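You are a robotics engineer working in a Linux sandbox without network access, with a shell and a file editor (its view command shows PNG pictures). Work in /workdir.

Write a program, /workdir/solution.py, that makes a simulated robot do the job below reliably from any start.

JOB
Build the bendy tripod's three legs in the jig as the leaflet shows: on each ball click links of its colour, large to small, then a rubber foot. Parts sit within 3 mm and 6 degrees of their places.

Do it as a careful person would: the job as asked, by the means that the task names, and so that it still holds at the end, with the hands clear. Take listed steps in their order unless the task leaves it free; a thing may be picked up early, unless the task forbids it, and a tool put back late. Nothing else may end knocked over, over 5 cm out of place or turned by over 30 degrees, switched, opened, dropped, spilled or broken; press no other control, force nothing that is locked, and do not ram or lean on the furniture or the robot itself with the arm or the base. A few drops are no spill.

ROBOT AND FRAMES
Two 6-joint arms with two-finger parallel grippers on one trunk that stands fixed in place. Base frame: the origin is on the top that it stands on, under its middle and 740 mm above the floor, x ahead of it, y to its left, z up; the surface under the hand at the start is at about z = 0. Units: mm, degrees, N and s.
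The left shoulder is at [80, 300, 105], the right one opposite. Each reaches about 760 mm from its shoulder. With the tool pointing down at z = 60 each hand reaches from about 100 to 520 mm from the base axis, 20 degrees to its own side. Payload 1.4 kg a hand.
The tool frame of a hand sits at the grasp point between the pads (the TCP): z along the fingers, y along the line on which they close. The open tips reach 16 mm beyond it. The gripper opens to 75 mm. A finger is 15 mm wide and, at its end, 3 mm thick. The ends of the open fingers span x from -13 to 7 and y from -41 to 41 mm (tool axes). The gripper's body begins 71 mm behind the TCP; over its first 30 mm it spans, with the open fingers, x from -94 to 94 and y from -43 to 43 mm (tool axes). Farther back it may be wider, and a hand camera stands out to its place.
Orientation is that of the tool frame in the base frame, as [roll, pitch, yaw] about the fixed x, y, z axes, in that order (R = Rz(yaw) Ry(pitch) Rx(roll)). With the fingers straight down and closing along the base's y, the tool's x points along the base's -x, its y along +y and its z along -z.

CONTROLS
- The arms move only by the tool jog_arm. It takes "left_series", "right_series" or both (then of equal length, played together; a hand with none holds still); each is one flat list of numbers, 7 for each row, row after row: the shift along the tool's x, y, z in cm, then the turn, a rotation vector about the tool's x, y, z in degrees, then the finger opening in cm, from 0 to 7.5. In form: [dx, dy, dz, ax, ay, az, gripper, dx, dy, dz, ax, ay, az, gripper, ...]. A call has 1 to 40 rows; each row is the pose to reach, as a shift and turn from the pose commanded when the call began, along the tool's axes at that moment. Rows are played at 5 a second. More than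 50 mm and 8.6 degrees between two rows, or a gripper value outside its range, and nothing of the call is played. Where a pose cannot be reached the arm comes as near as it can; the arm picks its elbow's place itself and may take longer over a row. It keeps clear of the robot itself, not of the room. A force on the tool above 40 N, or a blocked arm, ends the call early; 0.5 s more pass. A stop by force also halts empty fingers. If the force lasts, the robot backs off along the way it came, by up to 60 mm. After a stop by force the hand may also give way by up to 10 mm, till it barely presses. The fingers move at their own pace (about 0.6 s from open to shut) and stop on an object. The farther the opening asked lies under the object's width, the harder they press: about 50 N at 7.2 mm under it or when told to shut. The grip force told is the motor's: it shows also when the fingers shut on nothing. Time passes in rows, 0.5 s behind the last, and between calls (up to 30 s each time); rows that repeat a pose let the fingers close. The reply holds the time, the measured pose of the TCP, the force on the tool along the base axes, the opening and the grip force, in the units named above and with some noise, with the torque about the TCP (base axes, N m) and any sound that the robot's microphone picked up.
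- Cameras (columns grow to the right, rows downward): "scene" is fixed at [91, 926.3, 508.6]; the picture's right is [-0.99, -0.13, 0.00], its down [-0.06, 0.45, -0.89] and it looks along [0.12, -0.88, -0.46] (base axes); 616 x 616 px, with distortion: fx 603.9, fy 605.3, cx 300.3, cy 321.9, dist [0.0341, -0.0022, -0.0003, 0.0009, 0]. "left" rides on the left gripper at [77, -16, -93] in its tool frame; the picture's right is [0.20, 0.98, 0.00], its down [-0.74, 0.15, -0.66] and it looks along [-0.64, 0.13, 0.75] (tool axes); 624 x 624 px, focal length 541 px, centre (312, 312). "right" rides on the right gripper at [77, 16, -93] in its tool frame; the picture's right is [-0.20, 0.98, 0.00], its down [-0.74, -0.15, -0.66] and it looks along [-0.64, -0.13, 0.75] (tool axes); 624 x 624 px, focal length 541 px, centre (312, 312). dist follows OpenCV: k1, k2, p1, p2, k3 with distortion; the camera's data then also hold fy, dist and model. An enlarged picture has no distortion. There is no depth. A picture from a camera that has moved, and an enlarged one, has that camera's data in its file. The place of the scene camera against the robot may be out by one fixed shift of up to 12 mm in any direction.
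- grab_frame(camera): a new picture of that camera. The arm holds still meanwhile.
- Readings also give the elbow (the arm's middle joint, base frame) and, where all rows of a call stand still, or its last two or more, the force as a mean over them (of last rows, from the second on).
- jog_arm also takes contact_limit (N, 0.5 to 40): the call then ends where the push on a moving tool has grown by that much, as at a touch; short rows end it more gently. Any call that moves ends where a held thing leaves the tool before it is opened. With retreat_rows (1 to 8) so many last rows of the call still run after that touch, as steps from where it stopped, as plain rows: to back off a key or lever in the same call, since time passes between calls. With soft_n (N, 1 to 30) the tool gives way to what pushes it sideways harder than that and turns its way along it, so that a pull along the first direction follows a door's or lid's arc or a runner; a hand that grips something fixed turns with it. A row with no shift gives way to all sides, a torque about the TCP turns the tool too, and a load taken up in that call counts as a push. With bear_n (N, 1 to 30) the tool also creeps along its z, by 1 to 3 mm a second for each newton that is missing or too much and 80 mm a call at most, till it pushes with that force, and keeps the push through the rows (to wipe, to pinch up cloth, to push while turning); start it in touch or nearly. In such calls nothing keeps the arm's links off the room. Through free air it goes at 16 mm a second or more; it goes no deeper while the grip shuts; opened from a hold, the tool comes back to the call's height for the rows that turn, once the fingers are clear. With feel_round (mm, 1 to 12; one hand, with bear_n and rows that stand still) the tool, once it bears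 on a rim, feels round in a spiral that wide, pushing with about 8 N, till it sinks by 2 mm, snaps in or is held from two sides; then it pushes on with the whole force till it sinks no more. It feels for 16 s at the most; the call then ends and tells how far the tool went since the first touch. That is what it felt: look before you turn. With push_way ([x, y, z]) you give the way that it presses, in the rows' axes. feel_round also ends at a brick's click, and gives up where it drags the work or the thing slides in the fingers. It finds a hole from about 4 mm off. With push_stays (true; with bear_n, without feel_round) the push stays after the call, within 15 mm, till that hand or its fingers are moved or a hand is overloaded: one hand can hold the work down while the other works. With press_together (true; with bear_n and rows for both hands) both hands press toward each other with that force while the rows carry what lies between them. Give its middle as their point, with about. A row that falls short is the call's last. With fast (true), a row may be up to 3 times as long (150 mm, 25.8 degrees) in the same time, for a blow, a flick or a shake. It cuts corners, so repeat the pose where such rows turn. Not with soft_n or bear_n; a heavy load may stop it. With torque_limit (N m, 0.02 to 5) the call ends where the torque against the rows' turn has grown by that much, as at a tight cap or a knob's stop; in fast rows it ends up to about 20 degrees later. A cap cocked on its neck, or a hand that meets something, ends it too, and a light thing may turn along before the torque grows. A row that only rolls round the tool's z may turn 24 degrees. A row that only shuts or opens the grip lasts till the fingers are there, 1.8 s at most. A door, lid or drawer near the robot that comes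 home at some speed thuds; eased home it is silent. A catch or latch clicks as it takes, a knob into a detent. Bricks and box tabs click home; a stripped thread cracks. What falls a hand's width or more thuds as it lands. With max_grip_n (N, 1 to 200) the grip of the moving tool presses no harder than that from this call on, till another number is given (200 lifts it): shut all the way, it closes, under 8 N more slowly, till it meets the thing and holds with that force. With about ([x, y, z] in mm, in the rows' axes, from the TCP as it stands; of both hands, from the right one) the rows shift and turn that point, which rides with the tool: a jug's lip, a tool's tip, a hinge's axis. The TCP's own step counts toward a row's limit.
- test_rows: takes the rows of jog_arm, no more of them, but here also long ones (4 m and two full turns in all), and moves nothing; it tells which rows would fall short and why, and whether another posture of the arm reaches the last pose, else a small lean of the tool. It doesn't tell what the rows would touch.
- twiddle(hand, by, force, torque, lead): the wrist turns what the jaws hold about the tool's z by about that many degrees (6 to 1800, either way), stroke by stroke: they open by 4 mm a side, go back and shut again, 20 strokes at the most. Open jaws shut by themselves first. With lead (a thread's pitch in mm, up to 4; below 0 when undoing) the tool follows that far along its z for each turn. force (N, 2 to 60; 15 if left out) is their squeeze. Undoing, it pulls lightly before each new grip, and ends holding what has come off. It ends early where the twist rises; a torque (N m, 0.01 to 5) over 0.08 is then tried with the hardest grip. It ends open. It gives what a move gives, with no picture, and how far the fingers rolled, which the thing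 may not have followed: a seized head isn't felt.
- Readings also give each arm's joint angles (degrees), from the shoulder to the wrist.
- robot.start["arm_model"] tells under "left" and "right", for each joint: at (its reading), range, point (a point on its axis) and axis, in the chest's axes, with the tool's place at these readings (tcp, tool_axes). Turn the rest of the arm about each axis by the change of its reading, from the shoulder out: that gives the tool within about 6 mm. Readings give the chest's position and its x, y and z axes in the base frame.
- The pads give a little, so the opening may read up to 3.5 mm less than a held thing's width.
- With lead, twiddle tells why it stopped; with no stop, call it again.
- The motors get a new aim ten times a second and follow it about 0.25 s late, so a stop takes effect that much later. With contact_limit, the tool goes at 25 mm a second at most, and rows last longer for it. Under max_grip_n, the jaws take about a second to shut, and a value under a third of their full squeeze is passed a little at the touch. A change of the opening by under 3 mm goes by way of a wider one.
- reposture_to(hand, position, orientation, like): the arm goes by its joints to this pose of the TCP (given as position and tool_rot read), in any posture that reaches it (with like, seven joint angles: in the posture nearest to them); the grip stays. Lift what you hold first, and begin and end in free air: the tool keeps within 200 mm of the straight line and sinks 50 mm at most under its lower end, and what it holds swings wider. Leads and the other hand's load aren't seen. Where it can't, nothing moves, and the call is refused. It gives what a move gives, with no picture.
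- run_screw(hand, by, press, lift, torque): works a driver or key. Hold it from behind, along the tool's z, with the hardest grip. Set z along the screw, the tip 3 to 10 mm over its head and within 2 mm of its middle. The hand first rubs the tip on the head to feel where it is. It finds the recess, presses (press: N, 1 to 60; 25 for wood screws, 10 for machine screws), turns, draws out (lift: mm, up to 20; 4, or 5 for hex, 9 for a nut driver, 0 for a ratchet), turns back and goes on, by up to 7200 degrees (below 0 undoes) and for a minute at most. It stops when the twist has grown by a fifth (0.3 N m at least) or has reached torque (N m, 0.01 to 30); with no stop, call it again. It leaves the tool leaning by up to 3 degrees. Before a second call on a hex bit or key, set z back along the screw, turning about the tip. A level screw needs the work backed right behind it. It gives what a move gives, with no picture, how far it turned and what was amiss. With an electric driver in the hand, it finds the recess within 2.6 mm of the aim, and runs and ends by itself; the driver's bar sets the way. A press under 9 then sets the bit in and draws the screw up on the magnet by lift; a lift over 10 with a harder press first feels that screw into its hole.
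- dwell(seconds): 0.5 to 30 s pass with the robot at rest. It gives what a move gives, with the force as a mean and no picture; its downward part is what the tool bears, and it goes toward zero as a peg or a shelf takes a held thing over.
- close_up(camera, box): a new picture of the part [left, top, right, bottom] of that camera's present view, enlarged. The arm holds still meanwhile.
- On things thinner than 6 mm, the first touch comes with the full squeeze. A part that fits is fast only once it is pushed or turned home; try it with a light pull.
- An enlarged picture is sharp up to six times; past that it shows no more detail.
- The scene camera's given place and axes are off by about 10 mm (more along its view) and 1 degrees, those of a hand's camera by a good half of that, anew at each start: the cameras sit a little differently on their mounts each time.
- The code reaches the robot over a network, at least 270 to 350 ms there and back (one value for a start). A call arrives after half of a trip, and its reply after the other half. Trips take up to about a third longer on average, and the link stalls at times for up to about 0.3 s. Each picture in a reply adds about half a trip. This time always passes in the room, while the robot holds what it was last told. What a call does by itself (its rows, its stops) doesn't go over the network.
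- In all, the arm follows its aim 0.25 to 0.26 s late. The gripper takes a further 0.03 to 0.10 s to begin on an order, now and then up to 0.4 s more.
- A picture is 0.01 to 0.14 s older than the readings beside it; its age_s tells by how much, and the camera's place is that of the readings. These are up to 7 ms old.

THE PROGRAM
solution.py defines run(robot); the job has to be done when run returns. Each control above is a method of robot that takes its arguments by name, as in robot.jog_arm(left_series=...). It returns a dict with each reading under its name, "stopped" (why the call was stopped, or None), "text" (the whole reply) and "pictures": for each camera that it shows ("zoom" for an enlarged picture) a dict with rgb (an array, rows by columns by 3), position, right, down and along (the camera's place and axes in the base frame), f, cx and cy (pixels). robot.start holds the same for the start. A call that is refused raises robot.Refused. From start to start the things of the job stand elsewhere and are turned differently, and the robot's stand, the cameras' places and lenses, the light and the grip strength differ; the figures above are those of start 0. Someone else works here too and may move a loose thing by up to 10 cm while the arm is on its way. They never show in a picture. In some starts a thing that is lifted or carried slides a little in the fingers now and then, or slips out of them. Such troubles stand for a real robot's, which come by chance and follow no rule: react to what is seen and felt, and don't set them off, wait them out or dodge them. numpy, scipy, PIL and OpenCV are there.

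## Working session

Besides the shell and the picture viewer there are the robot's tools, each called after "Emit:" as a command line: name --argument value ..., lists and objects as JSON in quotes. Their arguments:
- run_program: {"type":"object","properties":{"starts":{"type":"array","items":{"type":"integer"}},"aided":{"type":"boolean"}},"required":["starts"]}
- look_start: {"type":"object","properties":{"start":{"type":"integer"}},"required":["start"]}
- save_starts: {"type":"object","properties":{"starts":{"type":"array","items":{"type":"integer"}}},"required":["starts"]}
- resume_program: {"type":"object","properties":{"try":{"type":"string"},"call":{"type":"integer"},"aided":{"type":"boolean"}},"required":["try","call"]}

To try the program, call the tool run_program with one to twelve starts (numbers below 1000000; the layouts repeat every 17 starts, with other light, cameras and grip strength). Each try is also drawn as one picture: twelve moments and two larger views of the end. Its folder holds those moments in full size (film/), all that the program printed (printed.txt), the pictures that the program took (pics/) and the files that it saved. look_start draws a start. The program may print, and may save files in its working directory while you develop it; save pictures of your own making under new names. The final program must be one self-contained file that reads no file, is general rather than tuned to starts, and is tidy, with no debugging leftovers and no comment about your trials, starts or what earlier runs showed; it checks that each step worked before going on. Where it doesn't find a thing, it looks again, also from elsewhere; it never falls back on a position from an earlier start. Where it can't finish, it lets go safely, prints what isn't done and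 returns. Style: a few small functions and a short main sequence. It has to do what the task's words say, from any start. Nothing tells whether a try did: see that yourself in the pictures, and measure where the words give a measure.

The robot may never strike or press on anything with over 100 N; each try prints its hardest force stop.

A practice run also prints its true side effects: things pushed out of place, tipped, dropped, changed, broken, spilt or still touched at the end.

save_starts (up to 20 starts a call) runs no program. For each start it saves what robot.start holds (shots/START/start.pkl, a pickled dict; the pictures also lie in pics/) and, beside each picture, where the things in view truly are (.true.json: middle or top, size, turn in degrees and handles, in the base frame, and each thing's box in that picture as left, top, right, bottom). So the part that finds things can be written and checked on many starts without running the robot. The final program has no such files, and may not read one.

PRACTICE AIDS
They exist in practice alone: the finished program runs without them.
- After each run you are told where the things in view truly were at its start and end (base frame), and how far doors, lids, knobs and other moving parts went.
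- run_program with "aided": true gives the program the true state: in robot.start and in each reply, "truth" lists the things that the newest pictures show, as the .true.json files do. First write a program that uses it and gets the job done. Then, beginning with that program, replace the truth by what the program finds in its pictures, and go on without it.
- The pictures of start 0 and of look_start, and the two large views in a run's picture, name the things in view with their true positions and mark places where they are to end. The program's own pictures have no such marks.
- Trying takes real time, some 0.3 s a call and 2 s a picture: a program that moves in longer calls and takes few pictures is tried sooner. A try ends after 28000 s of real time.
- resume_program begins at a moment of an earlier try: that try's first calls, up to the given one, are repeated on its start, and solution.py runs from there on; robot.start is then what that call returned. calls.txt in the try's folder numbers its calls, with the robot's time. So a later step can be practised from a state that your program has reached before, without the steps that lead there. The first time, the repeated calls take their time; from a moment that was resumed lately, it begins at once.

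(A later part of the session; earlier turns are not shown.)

```bash
cd /workdir && ls -la . src dev && cat src/a_head.py
```

```text
.:
total 76
drwxr-xr-x  9 agent agent  4096 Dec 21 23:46 .
drwxr-xr-x 22 root  root   4096 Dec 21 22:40 ..
drwxr-xr-x  2 agent agent  4096 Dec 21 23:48 __pycache__
drwxr-xr-x  2 agent agent  4096 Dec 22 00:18 dev
-rw-r--r--  1 agent agent   759 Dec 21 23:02 kin0.py
-rw-r--r--  1 agent agent   677 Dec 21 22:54 lay.py
drwxr-xr-x  2 agent agent  4096 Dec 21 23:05 pics
drwxr-xr-x 23 agent agent  4096 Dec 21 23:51 runs
drwxr-xr-x 19 agent agent  4096 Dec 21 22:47 shots
-rw-r--r--  1 agent agent 25675 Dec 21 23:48 solution.py
drwxr-xr-x  2 agent agent  4096 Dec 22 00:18 src
drwxr-xr-x  3 agent agent  4096 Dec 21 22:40 start0

dev:
total 132
drwxr-xr-x 2 agent agent 4096 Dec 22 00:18 .
drwxr-xr-x 9 agent agent 4096 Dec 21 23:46 ..
-rw-r--r-- 1 agent agent 4163 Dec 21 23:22 ba.py
-rw-r--r-- 1 agent agent 4185 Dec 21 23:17 base.py
-rw-r--r-- 1 agent agent 2890 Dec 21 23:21 cal.py
-rw-r--r-- 1 agent agent  887 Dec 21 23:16 col.py
-rw-r--r-- 1 agent agent  757 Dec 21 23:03 e1.py
-rw-r--r-- 1 agent agent  623 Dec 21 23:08 e2.py
-rw-r--r-- 1 agent agent  281 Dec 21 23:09 e3.py
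-rw-r--r-- 1 agent agent 1286 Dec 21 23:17 e4.py
-rw-r--r-- 1 agent agent  621 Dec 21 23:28 e5.py
-rw-r--r-- 1 agent agent  791 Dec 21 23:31 e6.py
-rw-r--r-- 1 agent agent 4985 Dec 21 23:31 exp.py
-rw-r--r-- 1 agent agent 1408 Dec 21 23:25 fing.py
-rw-r--r-- 1 agent agent 1258 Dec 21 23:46 hook.py
-rw-r--r-- 1 agent agent 1742 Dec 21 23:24 jm.py
-rw-r--r-- 1 agent agent 1955 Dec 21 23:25 jm2.py
-rw-r--r-- 1 agent agent   71 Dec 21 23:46 mk.sh
-rw-r--r-- 1 agent agent  682 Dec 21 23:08 mont.py
-rw-r--r-- 1 agent agent 2066 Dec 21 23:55 off.py
-rw-r--r-- 1 agent agent 2297 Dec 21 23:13 prof.py
-rw-r--r-- 1 agent agent  764 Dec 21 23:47 survey_only.py
-rw-r--r-- 1 agent agent 1911 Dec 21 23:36 t.py
-rw-r--r-- 1 agent agent 1719 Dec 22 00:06 t_ba.py
-rw-r--r-- 1 agent agent 2064 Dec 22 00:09 t_model.py
-rw-r--r-- 1 agent agent 3304 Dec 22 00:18 t_plan.py
-rw-r--r-- 1 agent agent 2402 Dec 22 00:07 t_pnp.py
-rw-r--r-- 1 agent agent 1643 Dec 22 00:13 t_survey.py
-rw-r--r-- 1 agent agent 1556 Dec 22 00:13 t_tone.py
-rw-r--r-- 1 agent agent 3816 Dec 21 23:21 vis.py

src:
total 68
drwxr-xr-x 2 agent agent  4096 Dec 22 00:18 .
drwxr-xr-x 9 agent agent  4096 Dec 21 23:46 ..
-rw-r--r-- 1 agent agent 10856 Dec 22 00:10 a_head.py
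-rw-r--r-- 1 agent agent 14062 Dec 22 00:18 b_vision.py
-rw-r--r-- 1 agent agent 12072 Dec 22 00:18 c_bench.py
-rw-r--r-- 1 agent agent  7522 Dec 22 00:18 d_plan.py
-rw-r--r-- 1 agent agent  9754 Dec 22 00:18 e_steps.py
"""Builds the bendy tripod's three legs: on each ball its three links, large to small, then a rubber foot.

The hand cameras survey the table and calibrate the arms on what they see. Each part is then
picked, measured in the fingers, lined up with its ball in one picture and pressed till it snaps.
Lengths are in mm, angles in degrees, places in the base frame.
"""
import copy
import itertools
from collections import namedtuple

import cv2
import numpy as np
from scipy.optimize import least_squares
from scipy.sparse.csgraph import dijkstra
from scipy.spatial.transform import Rotation

UP = np.array([0., 0., 1.])
KINDS = ('large', 'medium', 'small', 'foot')
STUD_TURN = {'orange': 0, 'teal': 120, 'white': 240}
STUD_RADIUS = 31.0
SEAT = {'stud': 0.0, 'large': 68.0, 'medium': 110.9, 'small': 150.0, 'foot': 185.4}

# Every piece is round: (radius, height) of its body's corners, and of the ball on top.
BODY = {'stud': [(16.0, 57.6), (16.5, 59.7)],
        'large': [(15.6, 0), (16.4, 1.5), (16.5, 16.3), (15.2, 20.5), (5.7, 36.6)],
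        'medium': [(13.7, 0), (14.4, 1.2), (14.5, 16.0), (13.4, 19.4), (4.9, 33.4)],
        'small': [(11.4, 0), (12.4, 1.0), (12.5, 16.0), (11.5, 20.0), (3.9, 31.3)],
        'foot': [(11.8, 0), (12.4, 1.8), (12.5, 13.4), (11.4, 21.8), (8.7, 26.5), (4.5, 29.2), (0.1, 29.8)]}
BALL = {'stud': (11.35, 70.8), 'large': (9.7, 45.3), 'medium': (8.2, 41.2), 'small': (6.85, 37.2)}
WIDTH = {'large': 32.0, 'medium': 28.0, 'small': 24.0, 'foot': 24.0}

Piece = namedtuple('Piece', 'kind colour base axis')


class Setback(Exception):
    """A step did not work; the message says why."""


# ---------------------------------------------------------------- geometry

def unit(v):
    return v / np.linalg.norm(v, axis=-1, keepdims=True)


def heading(azimuth):
    a = np.radians(azimuth)
    return np.stack([np.cos(a), np.sin(a), 0 * a], -1)


def azimuth_of(v):
    return np.degrees(np.arctan2(v[..., 1], v[..., 0]))


def turned(rotvec):
    return Rotation.from_rotvec(rotvec, degrees=True).as_matrix()


def rotvec_of(matrix):
    return Rotation.from_matrix(matrix).as_rotvec(degrees=True)


def leaning(azimuth, tilt):
    """Tool axes for fingers that point down and lean by tilt toward the azimuth."""
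    angles = np.stack(np.broadcast_arrays(azimuth, 180 - np.asarray(tilt)), -1)
    return Rotation.from_euler('ZY', angles, degrees=True).as_matrix()


def carried(piece, shift, axes):
    return piece._replace(base=shift + axes @ piece.base, axis=axes @ piece.axis)


def middle(piece):
    return piece.base + piece.axis * (66 if piece.kind == 'stud' else 16)


def name(piece):
    return 'rubber foot' if piece.kind == 'foot' else f'{piece.kind} {piece.colour} link'


# ---------------------------------------------------------------- the arms

UPPER_ARM, FOREARM, WRIST, TOOL = 264.05, 252.2, 74.0, np.array([44., 0., 165.])
LOWEST, HIGHEST = np.array([-130, -80, 8, -85, -82, -114]), np.array([130, 110, 168, 85, 82, 114])
# Outline of a finger: tool z, x of its back edge, thickness. Its front edge lies at x = 6.
FINGER = np.array([(16, -7, 3), (8, -13, 4), (0, -20, 5.5), (-8, -27, 7), (-14, -33, 9.5), (-20, -38, 12),
                   (-27, -44, 14), (-34, -49, 16), (-42, -55, 18.5), (-52, -74, 21), (-62, -94, 24)])
# An arm's errors: joint zeros, sag, the camera's shift and turn on its mount, the TCP's shift at the start.
ERROR_USUAL = np.repeat([0, .4, 0], [6, 4, 9])
ERROR_SIZE = np.repeat([.9, 3., .25, 6., .5, 2.5], [3, 3, 4, 3, 3, 3])


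def forward(foot, q):
    """TCP, tool axes and the places of shoulder, elbow and both wrist joints, for rows of joint angles."""
    out = heading(q[..., 0])
    pitch = q[..., 1:4].sum(-1) - 180
    joints = [foot + 20 * out + 105 * UP]
    for length, lean in ((UPPER_ARM, q[..., 1]), (FOREARM, q[..., 1] + q[..., 2] - 13.75), (WRIST, pitch + 180)):
        lean = np.radians(lean)[..., None]
        joints.append(joints[-1] + length * (np.sin(lean) * out + np.cos(lean) * UP))
    swing = Rotation.from_euler('ZYX', np.stack([q[..., 0], pitch, q[..., 4]], -1), degrees=True).as_matrix()
    axes = swing @ leaning(-q[..., 5], 0)
    return joints[-1] + axes @ TOOL, axes, joints


def inverse(foot, tcp, axes):
    """Joint angles for rows of tool poses; NaN where a pose is too far away."""
    wrist = tcp - axes @ TOOL - foot
    swing = azimuth_of(wrist)
    out, side = heading(swing), heading(swing + 90)
    x, z = axes[..., 0], axes[..., 2]
    pitch = np.arctan2(-(z * out).sum(-1), -z[..., 2])
    r = (wrist * out).sum(-1) - 20 + WRIST * np.sin(pitch)
    h = wrist[..., 2] - 105 + WRIST * np.cos(pitch)
    span = np.hypot(r, h)
    with np.errstate(invalid='ignore'):
        upper = np.arctan2(r, h) - np.arccos((UPPER_ARM ** 2 + span ** 2 - FOREARM ** 2) / (2 * UPPER_ARM * span))
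    fore = np.degrees(np.arctan2(r - UPPER_ARM * np.sin(upper), h - UPPER_ARM * np.cos(upper))) % 360 + 13.75
    level = unit(np.cross(side, z))
    roll = np.arctan2((np.cross(level, x) * z).sum(-1), (level * x).sum(-1))
    upper, pitch, bend, roll = np.degrees([upper, pitch, np.arcsin((z * side).sum(-1)), roll])
    return np.stack([swing, upper, fore - upper, 180 + pitch - fore, bend, roll], -1)


def joint_error(q, errors):
    """How far the joints truly stand from their readings: wrong zeros, and sag under the arm's weight."""
    upper, fore, hand, bend = np.sin(np.radians([q[..., 1], q[..., 1] + q[..., 2] - 13.75,
                                                 q[..., 1:4].sum(-1), q[..., 4]]))
    sag = np.stack([0 * upper, (upper + fore) * errors[6], fore * errors[7], hand * errors[8],
                    bend * errors[9], 0 * upper], -1)
    return errors[:6] + sag


def given_camera(picture):
    axes = np.transpose([picture['right'], picture['down'], picture['along']])
    return np.array(picture['position']), Rotation.from_matrix(axes).as_matrix()


class Arm:
    """One arm with its gripper and camera. Poses and joint angles are true ones, unless called read."""

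    def __init__(self, robot, side):
        self.robot, self.side = robot, side
        self.sign = 1 if side == 'left' else -1
        self.foot = np.array([60., 300. * self.sign, 0.])
        self.opening, self.held, self.sounds = 75., None, []
        self.fingertips, self.table_tone = [], None
        self.note(robot.start)
        self.start_q = self.read_q
        self.set_errors(ERROR_USUAL)
        (tcp, axes), (place, turn) = self.read_pose, given_camera(robot.start['pictures'][side])
        self.given_mount = axes.T @ (place - tcp), axes.T @ turn

    def note(self, reply):
        self.read_pose = (np.array(reply[self.side + '_position']),
                          Rotation.from_euler('xyz', reply[self.side + '_tool_rot'], degrees=True).as_matrix())
        self.width = reply[self.side + '_gripper_width']
        self.sounds += [line for line in reply['text'].splitlines() if line.startswith('heard')]

    @property
    def read_q(self):
        return inverse(self.foot, *self.read_pose)

    @property
    def q(self):
        return self.read_q + joint_error(self.read_q, self.errors)

    @property
    def pose(self):
        return forward(self.base, self.q)[:2]

    def set_errors(self, errors):
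        self.errors, self.base = errors, self.base_for(errors)

    def base_for(self, errors):
        """Where the arm's foot must be taken to stand: the readings are nearly right at the start pose."""
        read, true = forward(self.foot, np.array([self.start_q, self.start_q + errors[:6]]))[0]
        return self.foot + read - true + errors[16:19]

    def reading_at(self, q):
        return q - joint_error(q - self.errors[:6], self.errors)

    def reaches(self, q):
        read = self.reading_at(q)
        return ((read > LOWEST) & (read < HIGHEST)).all(-1)

    def mount(self, errors):
        return self.given_mount[0] + errors[10:13], turned(errors[13:16]) @ self.given_mount[1]

    def camera(self, read_q, errors):
        tcp, axes, _ = forward(self.base_for(errors), read_q + joint_error(read_q, errors))
        place, turn = self.mount(errors)
        return tcp + axes @ place, axes @ turn

    def look(self):
        picture = self.robot.grab_frame(camera=self.side)['pictures'][self.side]
        place, turn = given_camera(picture)
        axes = turn @ self.given_mount[1].T
        self.read_pose = place - axes @ self.given_mount[0], axes
        return View(self, picture)

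    def play(self, rows):
        """Plays rows of shift and turn along the tool's axes."""
        series = [float(v) for row in rows for v in (*row[:3] / 10, *row[3:], self.opening / 10)]
        reply = self.robot.jog_arm(**{self.side + '_series': series})
        self.note(reply)
        if self.held and self.width < WIDTH[self.held.kind] - 6:
            lost, self.held = self.held, None
            raise Setback(f'the {name(lost)} slipped out')
        if reply['stopped']:
            raise Setback(f"the {self.side} arm was stopped: {reply['stopped']}")

    def follow(self, path, pace=1.):
        """Moves along a dense path of joint angles that begins where the arm is."""
        tcps, axes, _ = forward(self.foot, self.reading_at(path))
        steps = np.maximum(np.linalg.norm(np.diff(tcps, axis=0), axis=1) / 36,
                           np.linalg.norm(rotvec_of(axes[1:] @ axes[:-1].transpose(0, 2, 1)), axis=1) / 6.2)
        done = np.cumsum(steps) / pace
        count = int(done[-1]) + 1
        marks = np.searchsorted(done, np.linspace(0, done[-1], count + 1)[1:]) + 1
        for part in np.array_split(marks, (count + 24) // 25):
            tcp, now = self.read_pose
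            self.play(np.c_[(tcps[part] - tcp) @ now, rotvec_of(now.T @ axes[part])])

    def swing_to(self, q):
        self.follow(np.linspace(self.q, q, 300))

    def slide_to(self, tcp, axes, within=None, pace=.5):
        """Moves the tool in a straight line; with a tolerance, corrects till it has truly got there."""
        for _ in range(7):
            here, now = self.pose
            share = np.linspace(0, 1, 100)[:, None]
            path = inverse(self.base, here + share * (tcp - here), turned(share * rotvec_of(axes @ now.T)) @ now)
            if np.isnan(path).any():
                raise Setback(f'a pose is out of the {self.side} arm\'s reach')
            self.follow(path, pace)
            here, now = self.pose
            if within is None or max(np.linalg.norm(tcp - here), np.linalg.norm(rotvec_of(axes @ now.T)) / 2) < within:
                return

    def nudge(self, shift, rotvec=(0, 0, 0)):
        axes = self.pose[1]
        count = int(np.linalg.norm(shift) / 15) + 1
        self.play(np.linspace(np.zeros(6), np.r_[shift @ axes, rotvec @ axes], count + 1)[1:])

    def set_fingers(self, opening):
        self.opening = opening
        self.play(np.zeros((2, 6)))
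```

```bash
cd /workdir && cat src/b_vision.py src/c_bench.py
```

```text
# ---------------------------------------------------------------- seeing

RING = heading(np.arange(0., 360., 5.))[:, :2]
Fit = namedtuple('Fit', 'pieces support shown')


def ramp(x, none, full):
    return np.clip((x - none) / (full - none), 0, 1).astype(np.float32)


def probe(image, pixels):
    return cv2.remap(image, pixels.astype(np.float32), None, cv2.INTER_LINEAR, borderMode=cv2.BORDER_REPLICATE)


def cover(mask, corners, margin=2):
    polygon = cv2.convexHull(np.clip(corners, -3000, 3000).round().astype(np.int32))
    cv2.fillConvexPoly(mask, polygon, 1)
    cv2.polylines(mask, [polygon], True, 1, 2 * margin)


class View:
    """A hand camera's picture, with how much each pixel looks like each colour, judged against the table's."""

    def __init__(self, arm, picture):
        self.arm, self.read_q, self.width = arm, arm.read_q, arm.width
        self.focal, self.centre = picture['f'], np.array([picture['cx'], picture['cy']]) - .5
        self.image = cv2.GaussianBlur(picture['rgb'].astype(np.float32), (0, 0), .8)
        self.log = np.log(self.image + 6)
        red, green, blue = cv2.split(self.log)
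        tone = np.dstack([red - green, blue - green, green])
        if arm.table_tone is None:
            greenish = tone[(abs(tone[..., 0] + .12) < .18) & (green > 4.2)]
            arm.table_tone = np.median(greenish[abs(greenish[:, 0] - np.percentile(greenish[:, 0], 30)) < .03], 0)
        tone = tone - arm.table_tone
        near = (abs(tone) < (.06, .1, 1)).all(2)
        red, blue, light = cv2.split(tone - np.median(tone[near], 0) if near.mean() > .05 else tone)
        table = ramp(abs(red), .08, .05) * ramp(abs(blue), .13, .08) * ramp(light, -1.2, -.9)
        bright = np.maximum(ramp(light, -.5, -.3), ramp(blue, .12, .08) * ramp(light, -1.2, -.9))
        self.share = {'table': table, 'orange': ramp(red, .5, .75), 'teal': ramp(red, -.15, -.4),
                      'white': ramp(red, .05, .1) * ramp(red, .4, .28) * ramp(blue, -.25, -.12) * bright,
                      'black': ramp(light, -1.1, -1.5) * ramp(abs(red - .1), .45, .3),
                      'disc': ramp(light, -.2, -.4) * ramp(abs(red - .15), .3, .2) * (1 - table)}
        self.aim()

    def aim(self):
        """Places the camera by the arm's present calibration, and masks what the hand hides."""
        self.place, self.axes = self.arm.camera(self.read_q, self.arm.errors)
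        self.blind = np.zeros(self.image.shape[:2], np.uint8)
        hand = self.from_tool()
        for sign, section in itertools.product((-1, 1), (FINGER[:4], FINGER[3:9], FINGER[8:])):
            cover(self.blind, hand.project(np.array([(x, sign * (self.width / 2 + y), z) for z, back, thick in section
                                                     for x in (back, 6) for y in (0, thick)])), 3)
        cover(self.blind, hand.project(np.array(list(itertools.product((-94, 7), (-70, 70), (-62, -80))))), 3)
        return self

    def from_tool(self):
        """The same picture in the tool's frame, for what is between the fingers."""
        view = copy.copy(self)
        view.place, view.axes = self.arm.mount(self.arm.errors)
        view.blind = np.zeros_like(self.blind)
        return view

    def hide(self, pieces):
        """The same picture with these pieces masked."""
        view = copy.copy(self)
        view.blind = self.blind.copy()
        for piece in pieces:
            if (middle(piece) - self.place) @ self.axes[:, 2] > 40:
                for polygon in outline(self, piece)[2]:
                    cover(view.blind, polygon, 3)
        return view

    def project(self, points):
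        seen = (points - self.place) @ self.axes
        return self.centre + self.focal * seen[..., :2] / np.maximum(seen[..., 2:], 1)

    def scale(self, point):
        return self.focal / max((point - self.place) @ self.axes[:, 2], 1)

    def at_height(self, pixel, z):
        ray = self.axes @ np.r_[(pixel - self.centre) / self.focal, 1]
        return self.place + ray * (z - self.place[2]) / min(ray[2], -1e-3)

    def shows(self, pixels, blind=None):
        blind = self.blind if blind is None else blind
        column, row = np.clip(pixels, 0, len(blind) - 1).astype(int).T
        return ((pixels > 4) & (pixels < len(blind) - 5)).all(-1) & (blind[row, column] == 0)


def across(axis):
    """Two unit vectors at right angles to the axis and to each other."""
    return np.linalg.svd(axis[None])[2][1:]


def silhouette(view, points):
    """Evenly spread points on the edge of a convex body's picture, their outward normals and the corners."""
    pixels = view.project(points)
    order = cv2.convexHull(pixels.astype(np.float32), returnPoints=False)[:, 0]
    order = np.r_[order, order[0]]
    sides = np.diff(pixels[order], axis=0)
    along = np.r_[0, np.cumsum(np.hypot(*sides.T) + 1e-9)]
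    marks = np.linspace(1e-10, along[-1], int(np.clip(along[-1] / 3, 12, 120)), endpoint=False)
    normals = unit(sides[np.searchsorted(along, marks) - 1, ::-1] * (1, -1) + 1e-9)
    return np.transpose([np.interp(marks, along, c) for c in points[order].T]), normals, pixels[order]


def outline(view, piece):
    ring = RING @ across(piece.axis)
    shapes = [silhouette(view, np.vstack([piece.base + h * piece.axis + r * ring for r, h in BODY[piece.kind]]))]
    if piece.kind not in BALL:
        return shapes[0][0], shapes[0][1], [shapes[0][2]]
    radius, height = BALL[piece.kind]
    sight = piece.base + height * piece.axis - view.place
    nearer = min(radius ** 2 / (sight @ sight), .9)
    shapes.append(silhouette(view, view.place + (1 - nearer) * sight
                             + radius * np.sqrt(1 - nearer) * RING @ across(unit(sight))))
    outer = [(view.project(mine[0]) @ other[1].T - (view.project(other[0]) * other[1]).sum(1)).max(1) > 2
             for mine, other in (shapes, shapes[::-1])]
    points, normals = (np.vstack([shape[i][keep] for shape, keep in zip(shapes, outer)]) for i in (0, 1))
    return points, normals, [shape[2] for shape in shapes]


def visible_outlines(view, pieces):
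    """For each piece the points and normals of its outline that nothing hides, and which share of it they are."""
    blind, result = view.blind.copy(), [None] * len(pieces)
    for i in np.argsort([np.linalg.norm(middle(piece) - view.place) for piece in pieces]):
        points, normals, polygons = outline(view, pieces[i])
        seen = view.shows(view.project(points), blind)
        result[i] = points[seen], normals[seen], seen.sum() / max(len(seen), 1)
        for polygon in polygons:
            cover(blind, polygon)
    return result


def edge_likeness(view, colour, pixels, normals):
    step = np.linalg.norm(probe(view.log, pixels + normals) - probe(view.log, pixels - normals), axis=-1)
    inner, outer = (probe(view.share[colour], pixels + side * normals) for side in (-2.5, 2.5))
    return step / (step + .15) * np.maximum(.4 + inner - .7 * outer, .15)


def edge_offsets(view, colour, pixels, normals, reach):
    """How far along each normal the likeliest edge lies, and how good an edge it is."""
    offsets = np.arange(-reach - 1.5, reach + 1.6, .5)
    line = pixels[:, None] + offsets[:, None] * normals[:, None]
    values = probe(view.image, line)
    slope = np.linalg.norm(values[:, 4:] - values[:, :-4], axis=2)
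    before, here, after = slope[:, :-2], slope[:, 1:-1], slope[:, 2:]
    likeness = edge_likeness(view, colour, line[:, 3:-3], normals[:, None]) * (here >= np.maximum(before, after))
    best = np.arange(len(pixels)), (likeness * (1 - .5 * (offsets[3:-3] / reach) ** 2)).argmax(1)
    peak = .25 * (before - after)[best] / np.minimum((before + after - 2 * here)[best], -1e-6)
    return offsets[3:-3][best[1]] + np.clip(peak, -.25, .25), likeness[best]


def best_shift(view, pieces, pivot, search):
    """The shift across the line of sight, of at most search, that puts most of the outlines on edges."""
    scale = view.scale(pivot)
    steps = np.linspace(-1, 1, 2 * int(min(search * scale / 2, 20)) + 3) * search * scale
    shifts = np.array(list(itertools.product(steps, steps)))
    score = -1e-6 * np.hypot(*shifts.T)
    for piece, (points, normals, _) in zip(pieces, visible_outlines(view, pieces)):
        if len(points):
            score += edge_likeness(view, piece.colour, view.project(points[::2])[:, None] + shifts,
                                   normals[::2, None]).sum(0)
    return view.axes[:, :2] @ shifts[score.argmax()] / scale


def fit(view, pieces, spread, search=0., play=2.):
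    """Moves the pieces, as one body, till their outlines lie on the picture's edges.

    spread is the likely error of their pose (three shifts, three turns), search how far off it may be
    at worst, play how far an outline may still be from its edge after the search.
    """
    pivot = np.mean([middle(piece) for piece in pieces], 0)
    stiffness = 1 / np.square(spread)
    x = np.r_[best_shift(view, pieces, pivot, search) if search else np.zeros(3), 0, 0, 0]
    for reach in np.geomspace(np.clip(play * view.scale(pivot), 3, 20), 2, 5).round():
        turn = turned(x[3:])
        moved = [carried(piece, pivot + x[:3] - turn @ pivot, turn) for piece in pieces]
        outlines = visible_outlines(view, moved)
        edges = [edge_offsets(view, piece.colour, view.project(points), normals, reach) if len(points) else ([], [])
                 for piece, (points, normals, _) in zip(moved, outlines)]
        points, normals = (np.vstack([o[i] for o in outlines]) for i in (0, 1))
        offsets, likeness = (np.concatenate([e[i] for e in edges]) for i in (0, 1))
        seen = (points - view.place) @ view.axes
        pull = np.c_[normals, -(normals * seen[:, :2]).sum(1) / seen[:, 2]] @ view.axes.T * view.focal / seen[:, 2:]
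        slopes = np.c_[pull, np.radians(np.cross(points - pivot - x[:3], pull))]
        step = np.zeros(6)
        for _ in range(4):
            weight = ramp(likeness, .03, .3) / (1 + ((offsets - slopes @ step) / (reach / 4)) ** 2)
            step = np.linalg.solve(slopes.T * weight @ slopes + np.diag(stiffness),
                                   slopes.T @ (weight * offsets) - stiffness * x)
        x = x + step
    turn = turned(x[3:])
    return Fit([carried(piece, pivot + x[:3] - turn @ pivot, turn) for piece in pieces],
               [(ramp(np.array(good), .05, .2) * ramp(np.abs(off), 1.5, .75)).sum() / max(len(off), 1) for off, good in edges],
               [o[2] for o in outlines])


def filled(view, piece):
    """How well the picture shows the piece's colour just inside its outline."""
    points, normals, _ = visible_outlines(view, [piece])[0]
    inside = view.project(points) - 2.5 * view.scale(middle(piece)) * normals
    return probe(view.share[piece.colour], inside[None]).mean()


def blobs(view):
    """The round patches of a part's size: colour, pixel, and whether the table or the head's disc surrounds them."""
    found = []
    for colour in (*STUD_TURN, 'black'):
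        mask = cv2.morphologyEx((view.share[colour] > .5).astype(np.uint8), cv2.MORPH_CLOSE, np.ones((3, 3)))
        _, labels, sizes, _ = cv2.connectedComponentsWithStats(1 - mask, connectivity=4)
        mask[sizes[labels, cv2.CC_STAT_AREA] < 250] = 1
        depth = cv2.distanceTransform(mask & (1 - view.blind), cv2.DIST_L2, 5)
        rows, columns = np.nonzero((depth > 5) & (depth == cv2.dilate(depth, np.ones((15, 15)))))
        taken = []
        for radius, *pixel in sorted(zip(depth[rows, columns], columns, rows), reverse=True):
            if any(np.hypot(*(other - pixel)) < 1.5 * size for other, size in taken):
                continue
            pixel = np.array(pixel)
            taken.append((pixel, radius))
            place = view.at_height(pixel, 13)
            around = pixel + (1.25 * radius + 4) * RING
            around = around[view.shows(around)]
            if 7 < radius / view.scale(place) < 22 and np.linalg.norm(place - view.place) < 800 and len(around) > 30:
                found += [(colour, pixel, ground) for ground in ('table', 'disc')
                          if probe(view.share[ground], around[None]).mean() > .35]
    return found


def standing_pieces(view, doubt=6.):
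    """The upright parts and the studs in a picture, with scores; doubt is the likely error of the camera's height."""
    found = []
    for colour, pixel, ground in blobs(view):
        kinds = {'table': KINDS[:3], 'disc': ('stud',)} if colour != 'black' else {'table': ('foot',), 'disc': ()}
        guesses = []
        for kind in kinds[ground]:
            piece = Piece(kind, colour, np.zeros(3), UP)
            piece = piece._replace(base=view.at_height(pixel, middle(piece)[2] - 3) * (1, 1, 0))
            (piece,), (support,), (shown,) = fit(view, [piece], (30, 30, doubt, .3, .3, .3), search=7, play=3)
            if shown > .55 and filled(view, piece) > .6:
                guesses.append((support - .3 * (1 - shown) - .03 * (piece.base[2] / doubt) ** 2, piece))
        found += [max(guesses, key=lambda guess: guess[0])] if guesses else []
    return [(score, piece) for score, piece in found if score > .55]


def find_fingertips(views):
    """Pairs of a fingertip's place on the tool and its direction from the camera, from pictures with one opening."""
    hand = views[0].from_tool()
    steady = np.percentile([view.image.mean(2) for view in views], 75, axis=0)
    pairs = []
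    for sign in (-1, 1) if hand.width > 20 else (0,):
        tip = np.array([5.5, sign * (hand.width / 2 + 1.2), 15.3])
        left, top = np.maximum(hand.project(tip).astype(int) - 70, 0)
        window = steady[top:top + 150, left:left + 140]
        dark = (window < np.percentile(window, [5, 70]).mean()).astype(np.uint8)
        _, labels, sizes, _ = cv2.connectedComponentsWithStats(dark)
        rows, columns = np.nonzero(labels == 1 + sizes[1:, cv2.CC_STAT_AREA].argmax())
        pixel = np.array([left + columns[rows < rows.min() + 3].mean(), top + rows.min() - .5])
        pairs.append((tip, (pixel - hand.centre) / hand.focal))
    return pairs


# ---------------------------------------------------------------- what stands on the table

Sighting = namedtuple('Sighting', 'arm read_q seen blur')
# Each piece as upright posts that enclose it: height of the top, radius.
POSTS = {'stud': [(60, 16.5), (82, 11.5)], 'large': [(27, 16.5), (55, 11)], 'medium': [(26, 14.5), (49.5, 9.5)],
         'small': [(25, 12.5), (44, 8)], 'foot': [(30, 12.5)]}
CELL, MAP_CORNER, MAP_SIZE = 4., np.array([-100., -700., 0.]), (225, 350)
MAP_POINTS = MAP_CORNER + CELL * np.stack([*np.indices(MAP_SIZE), np.zeros(MAP_SIZE)], -1)


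class Mark:
    """A piece and the sightings of it. Once the piece has gone from there, the mark only serves the calibration."""

    def __init__(self, piece, sightings):
        self.piece, self.sightings, self.there = piece, sightings, True


def sighting(view, piece):
    """Where a camera saw a piece, in the camera's own frame; one of unknown kind is placed only roughly."""
    seen = (middle(piece) - view.place) @ view.axes
    sideways = (.5 if piece.kind else 2.5) + .003 * seen[2]
    return Sighting(view.arm, view.read_q, seen, (sideways, sideways, seen[2] * (.025 if piece.kind else 9)))


def calibrate(arms, marks):
    """Adjusts the arms' errors and the marks' places so that they best explain all sightings."""
    size = len(ERROR_SIZE)
    middles = np.array([middle(mark.piece) for mark in marks])
    rows = [[(i, *s[1:]) for i, mark in enumerate(marks) for s in mark.sightings if s.arm is arm] for arm in arms]
    rows = [[np.array(column) for column in zip(*row)] for row in rows]

    def misfit(x):
        places = middles + np.pad(x[2 * size:].reshape(-1, 2), ((0, 0), (0, 1)))
        parts = []
        for arm, errors, row in zip(arms, x[:2 * size].reshape(2, size), rows):
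            if row:
                index, read_q, seen, blur = row
                place, axes = arm.camera(read_q, errors)
                expected = np.einsum('ni,nij->nj', places[index] - place, axes)
                off = (np.c_[expected[:, :2] * seen[:, 2:] / expected[:, 2:], expected[:, 2]] - seen) / blur
                parts.append(off / (1 + (off ** 2).sum(1, keepdims=True) / 9) ** .3)
            place, axes = arm.mount(errors)
            for tip, direction in arm.fingertips:
                seen = (tip - place) @ axes
                parts.append((seen[:2] - direction * seen[2]) / .25)
            parts.append((errors - ERROR_USUAL) / ERROR_SIZE)
        return np.concatenate([part.ravel() for part in parts] + [x[2 * size:] / 100])

    x = least_squares(misfit, np.r_[arms[0].errors, arms[1].errors, np.zeros(2 * len(marks))], ftol=1e-3).x
    for arm, errors in zip(arms, x[:2 * size].reshape(2, size)):
        arm.set_errors(errors)
    for mark, shift in zip(marks, x[2 * size:].reshape(-1, 2)):
        mark.piece = mark.piece._replace(base=mark.piece.base + [*shift, 0])


def landmarks(found, gate):
    """Groups finds (score, piece, view) of one kind and colour that lie together; the best supported come first."""
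    marks = []
    while found:
        groups = [[b for b in found if b[1][:2] == a[1][:2] and np.hypot(*(a[1].base - b[1].base)[:2]) < gate]
                  for a in found]
        group = max(groups, key=lambda group: sum(score for score, _, _ in group))
        piece = group[0][1]._replace(base=np.median([p.base for _, p, _ in group], 0) * (1, 1, 0), axis=UP)
        marks.append(Mark(piece, [sighting(view, seen) for _, seen, view in group]))
        found = [b for b in found if not any(b is member for member in group)
                 and (b[1].colour != piece.colour or np.hypot(*(b[1].base - piece.base)[:2]) > 20)]
    return marks


def calibrate_roughly(arms, views):
    """Makes the patches of colour that the views show fall together on the table."""
    patches = [(view, colour, pixel) for view in views for colour, pixel, ground in blobs(view) if ground == 'table']
    for gate in (70, 40, 20):
        for view in views:
            view.aim()
        found = [(1, Piece(None, colour, view.at_height(pixel, 16) * (1, 1, 0), UP), view) for view, colour, pixel in patches]
        calibrate(arms, [mark for mark in landmarks(found, gate) if len(mark.sightings) > 1])


def table_map(views):
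    """For each cell of the table's plane: 1 where the table was seen, -1 where only something else, 0 if unseen."""
    points = MAP_POINTS.reshape(-1, 3)
    seen, bare = np.zeros((2, len(points)), bool)
    for view in views:
        pixels = view.project(points)
        shown = view.shows(pixels) & (np.linalg.norm(points - view.place, axis=1) < 900)
        seen |= shown
        bare |= shown & (probe(view.share['table'], pixels.reshape(*MAP_SIZE, 2)).ravel() > .5)
    return (2. * bare - seen).reshape(MAP_SIZE).astype(np.float32)


def find_leaflet(ground):
    """Middle of the leaflet's lower edge and the azimuth in which it leans back."""
    offsets = CELL * (np.indices((131, 131)) - 65).transpose(1, 2, 0)
    best = -np.inf, None, None
    for azimuth in np.arange(-70., 71., 2.):
        behind, along = offsets @ heading(azimuth)[:2], abs(offsets @ heading(azimuth + 90)[:2])
        pattern = (abs(behind) < 32) * np.where(behind < 0, along < 240, 4. * (along < 240) - 5. * (along < 210))
        score = cv2.filter2D(ground, -1, pattern.astype(np.float32), borderType=cv2.BORDER_CONSTANT)
        cell = np.unravel_index(score.argmax(), score.shape)
        best = max(best, (score[cell], MAP_POINTS[cell], azimuth), key=lambda entry: entry[0])
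    return best[1:]


def head_pose(studs):
    """Centre of the head, and the azimuth of its orange stud, from two or three studs."""
    places = np.array([complex(*stud.base[:2]) for stud in studs])
    model = STUD_RADIUS * np.exp(1j * np.radians([STUD_TURN[stud.colour] for stud in studs]))
    turn = np.angle(((places - places.mean()) * (model - model.mean()).conj()).sum())
    centre = places.mean() - model.mean() * np.exp(1j * turn)
    return np.array([centre.real, centre.imag, 0]), np.degrees(turn)


def beyond(*gaps):
    """Distance to a convex body, from how far a point lies beyond each of its faces."""
    return np.sqrt(sum(np.maximum(gap, 0) ** 2 for gap in gaps))


class Bench:
    """What is known of the table: the head with what is built on it, the loose parts and the leaflet."""

    def __init__(self, robot):
        self.arms = [Arm(robot, 'left'), Arm(robot, 'right')]
        self.marks, self.studs = [], []
        self.built = dict.fromkeys(STUD_TURN, 0)
        self.ground = self.leaflet = None

    @property
    def head(self):
        return head_pose([mark.piece for mark in self.studs])

    def loose(self, kind=None, colour=None):
        return [mark for mark in self.marks if mark.there and (kind is None or mark.piece[:2] == (kind, colour))]

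    def needed(self, kind, colour):
        """How many such parts the legs still lack."""
        return sum(self.built[leg] <= KINDS.index(kind) for leg in STUD_TURN if colour in (leg, 'black'))

    def seat(self, leg, kind):
        """The piece of this kind as it is to sit on a leg."""
        centre, turn = self.head
        base = centre + STUD_RADIUS * heading(turn + STUD_TURN[leg]) + SEAT[kind] * UP
        return Piece(kind, 'black' if kind == 'foot' else leg, base, UP)

    def leg(self, leg):
        return [self.seat(leg, kind) for kind in ('stud', *KINDS[:self.built[leg]])]

    def legs(self):
        return [piece for leg in STUD_TURN for piece in self.leg(leg)]

    def fixed_distance(self, points):
        """How far points are from the jig, the leaflet, the robot's post and the arms' feet."""
        height = points[..., 2]
        (centre, turn), (edge, lean) = self.head, self.leaflet
        u, v = ((points - centre) @ heading(turn + quarter) for quarter in (0, 90))
        behind, along = ((points - edge) @ heading(lean + quarter) for quarter in (0, 90))
        return np.min([beyond(abs(u) - 53, abs(v) - 53, height - 46), beyond(np.hypot(u, v) - 49, height - 58),
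                       beyond(abs(along) - 210, .45 * height - .89 * behind, height - 265, behind - 193),
                       beyond(np.hypot(points[..., 0], points[..., 1]) - np.where(height < 90, 50, 30))], 0)

    def distance(self, points, spare=None):
        """How far points are from everything on the table, but for what stands at the place spare."""
        posts = [(*(piece.base + h * piece.axis), r) for piece in self.legs() + [mark.piece for mark in self.loose()]
                 if spare is None or np.hypot(*(piece.base - spare)[:2]) > 12 for h, r in POSTS[piece.kind]]
        nearest = self.fixed_distance(points)
        x, y, z = np.moveaxis(points, -1, 0).copy()
        for post_x, post_y, top, radius in posts:
            nearest = np.minimum(nearest, beyond(np.hypot(x - post_x, y - post_y) - radius, z - top))
        return nearest

    def plausible(self, piece):
        """Whether a loose part can stand there."""
        return self.fixed_distance(piece.base) > 18 and self.on_table(piece.base, 30).any()

    def on_table(self, place, within):
        return self.ground[np.linalg.norm(MAP_POINTS - place * (1, 1, 0), axis=2) < within] > 0

    def calibrate(self):
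        calibrate(self.arms, [mark for mark in self.marks + self.studs if mark.sightings])

    def take_stock(self, views):
        """Calibrates the arms on the views, and finds the head, the leaflet and the parts in them."""
        for arm, shut in itertools.product(self.arms, (True, False)):
            arm.fingertips += find_fingertips([view for view in views if view.arm is arm and (view.width < 20) == shut])
        calibrate_roughly(self.arms, views)
        marks = landmarks([(*find, view) for view in views for find in standing_pieces(view.aim())], 18)
        studs = [[mark for mark in marks if mark.piece[:2] == ('stud', colour)] for colour in STUD_TURN]
        heads = [head for count in (3, 2) for some in itertools.combinations(studs, count) for head in itertools.product(*some)
                 if all(abs(np.linalg.norm(a.piece.base - b.piece.base) - 54) < 7 for a, b in itertools.combinations(head, 2))]
        if not heads:
            raise Setback('the head was not found')
        self.studs = list(max(heads, key=lambda head: sum(len(mark.sightings) for mark in head)))
        self.ground = table_map(views)
        self.leaflet = find_leaflet(self.ground)
        for mark in marks:
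            kind, colour = mark.piece[:2]
            if kind != 'stud' and self.plausible(mark.piece) and len(self.loose(kind, colour)) < self.needed(kind, colour):
                self.marks.append(mark)
        self.calibrate()
        self.ground = table_map([view.aim() for view in views])
        self.leaflet = find_leaflet(self.ground)

    def see_parts(self, view):
        """Brings the loose parts up to date with a view; returns the marks that it shows."""
        shown, strangers = [], []
        for score, piece in standing_pieces(view.hide(self.legs())):
            if piece.kind != 'stud' and self.plausible(piece):
                near = [mark for mark in self.loose() if np.hypot(*(mark.piece.base - piece.base)[:2]) < 22]
                if near and near[0].piece[:2] == piece[:2] and np.hypot(*(near[0].piece.base - piece.base)[:2]) < 12:
                    near[0].sightings.append(sighting(view, piece))
                    shown.append(near[0])
                elif score > .75 and all(mark.piece[:2] == piece[:2] for mark in near):
                    strangers.append(piece)
        for piece in strangers:
            alike = self.loose(*piece[:2])
            if len(alike) >= self.needed(*piece[:2]):
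                unseen = [mark for mark in alike if mark not in shown]
                if not unseen:
                    continue
                min(unseen, key=lambda mark: np.linalg.norm(mark.piece.base - piece.base)).there = False
            self.marks.append(Mark(piece._replace(base=piece.base * (1, 1, 0), axis=UP), [sighting(view, piece)]))
            shown.append(self.marks[-1])
        return shown
```

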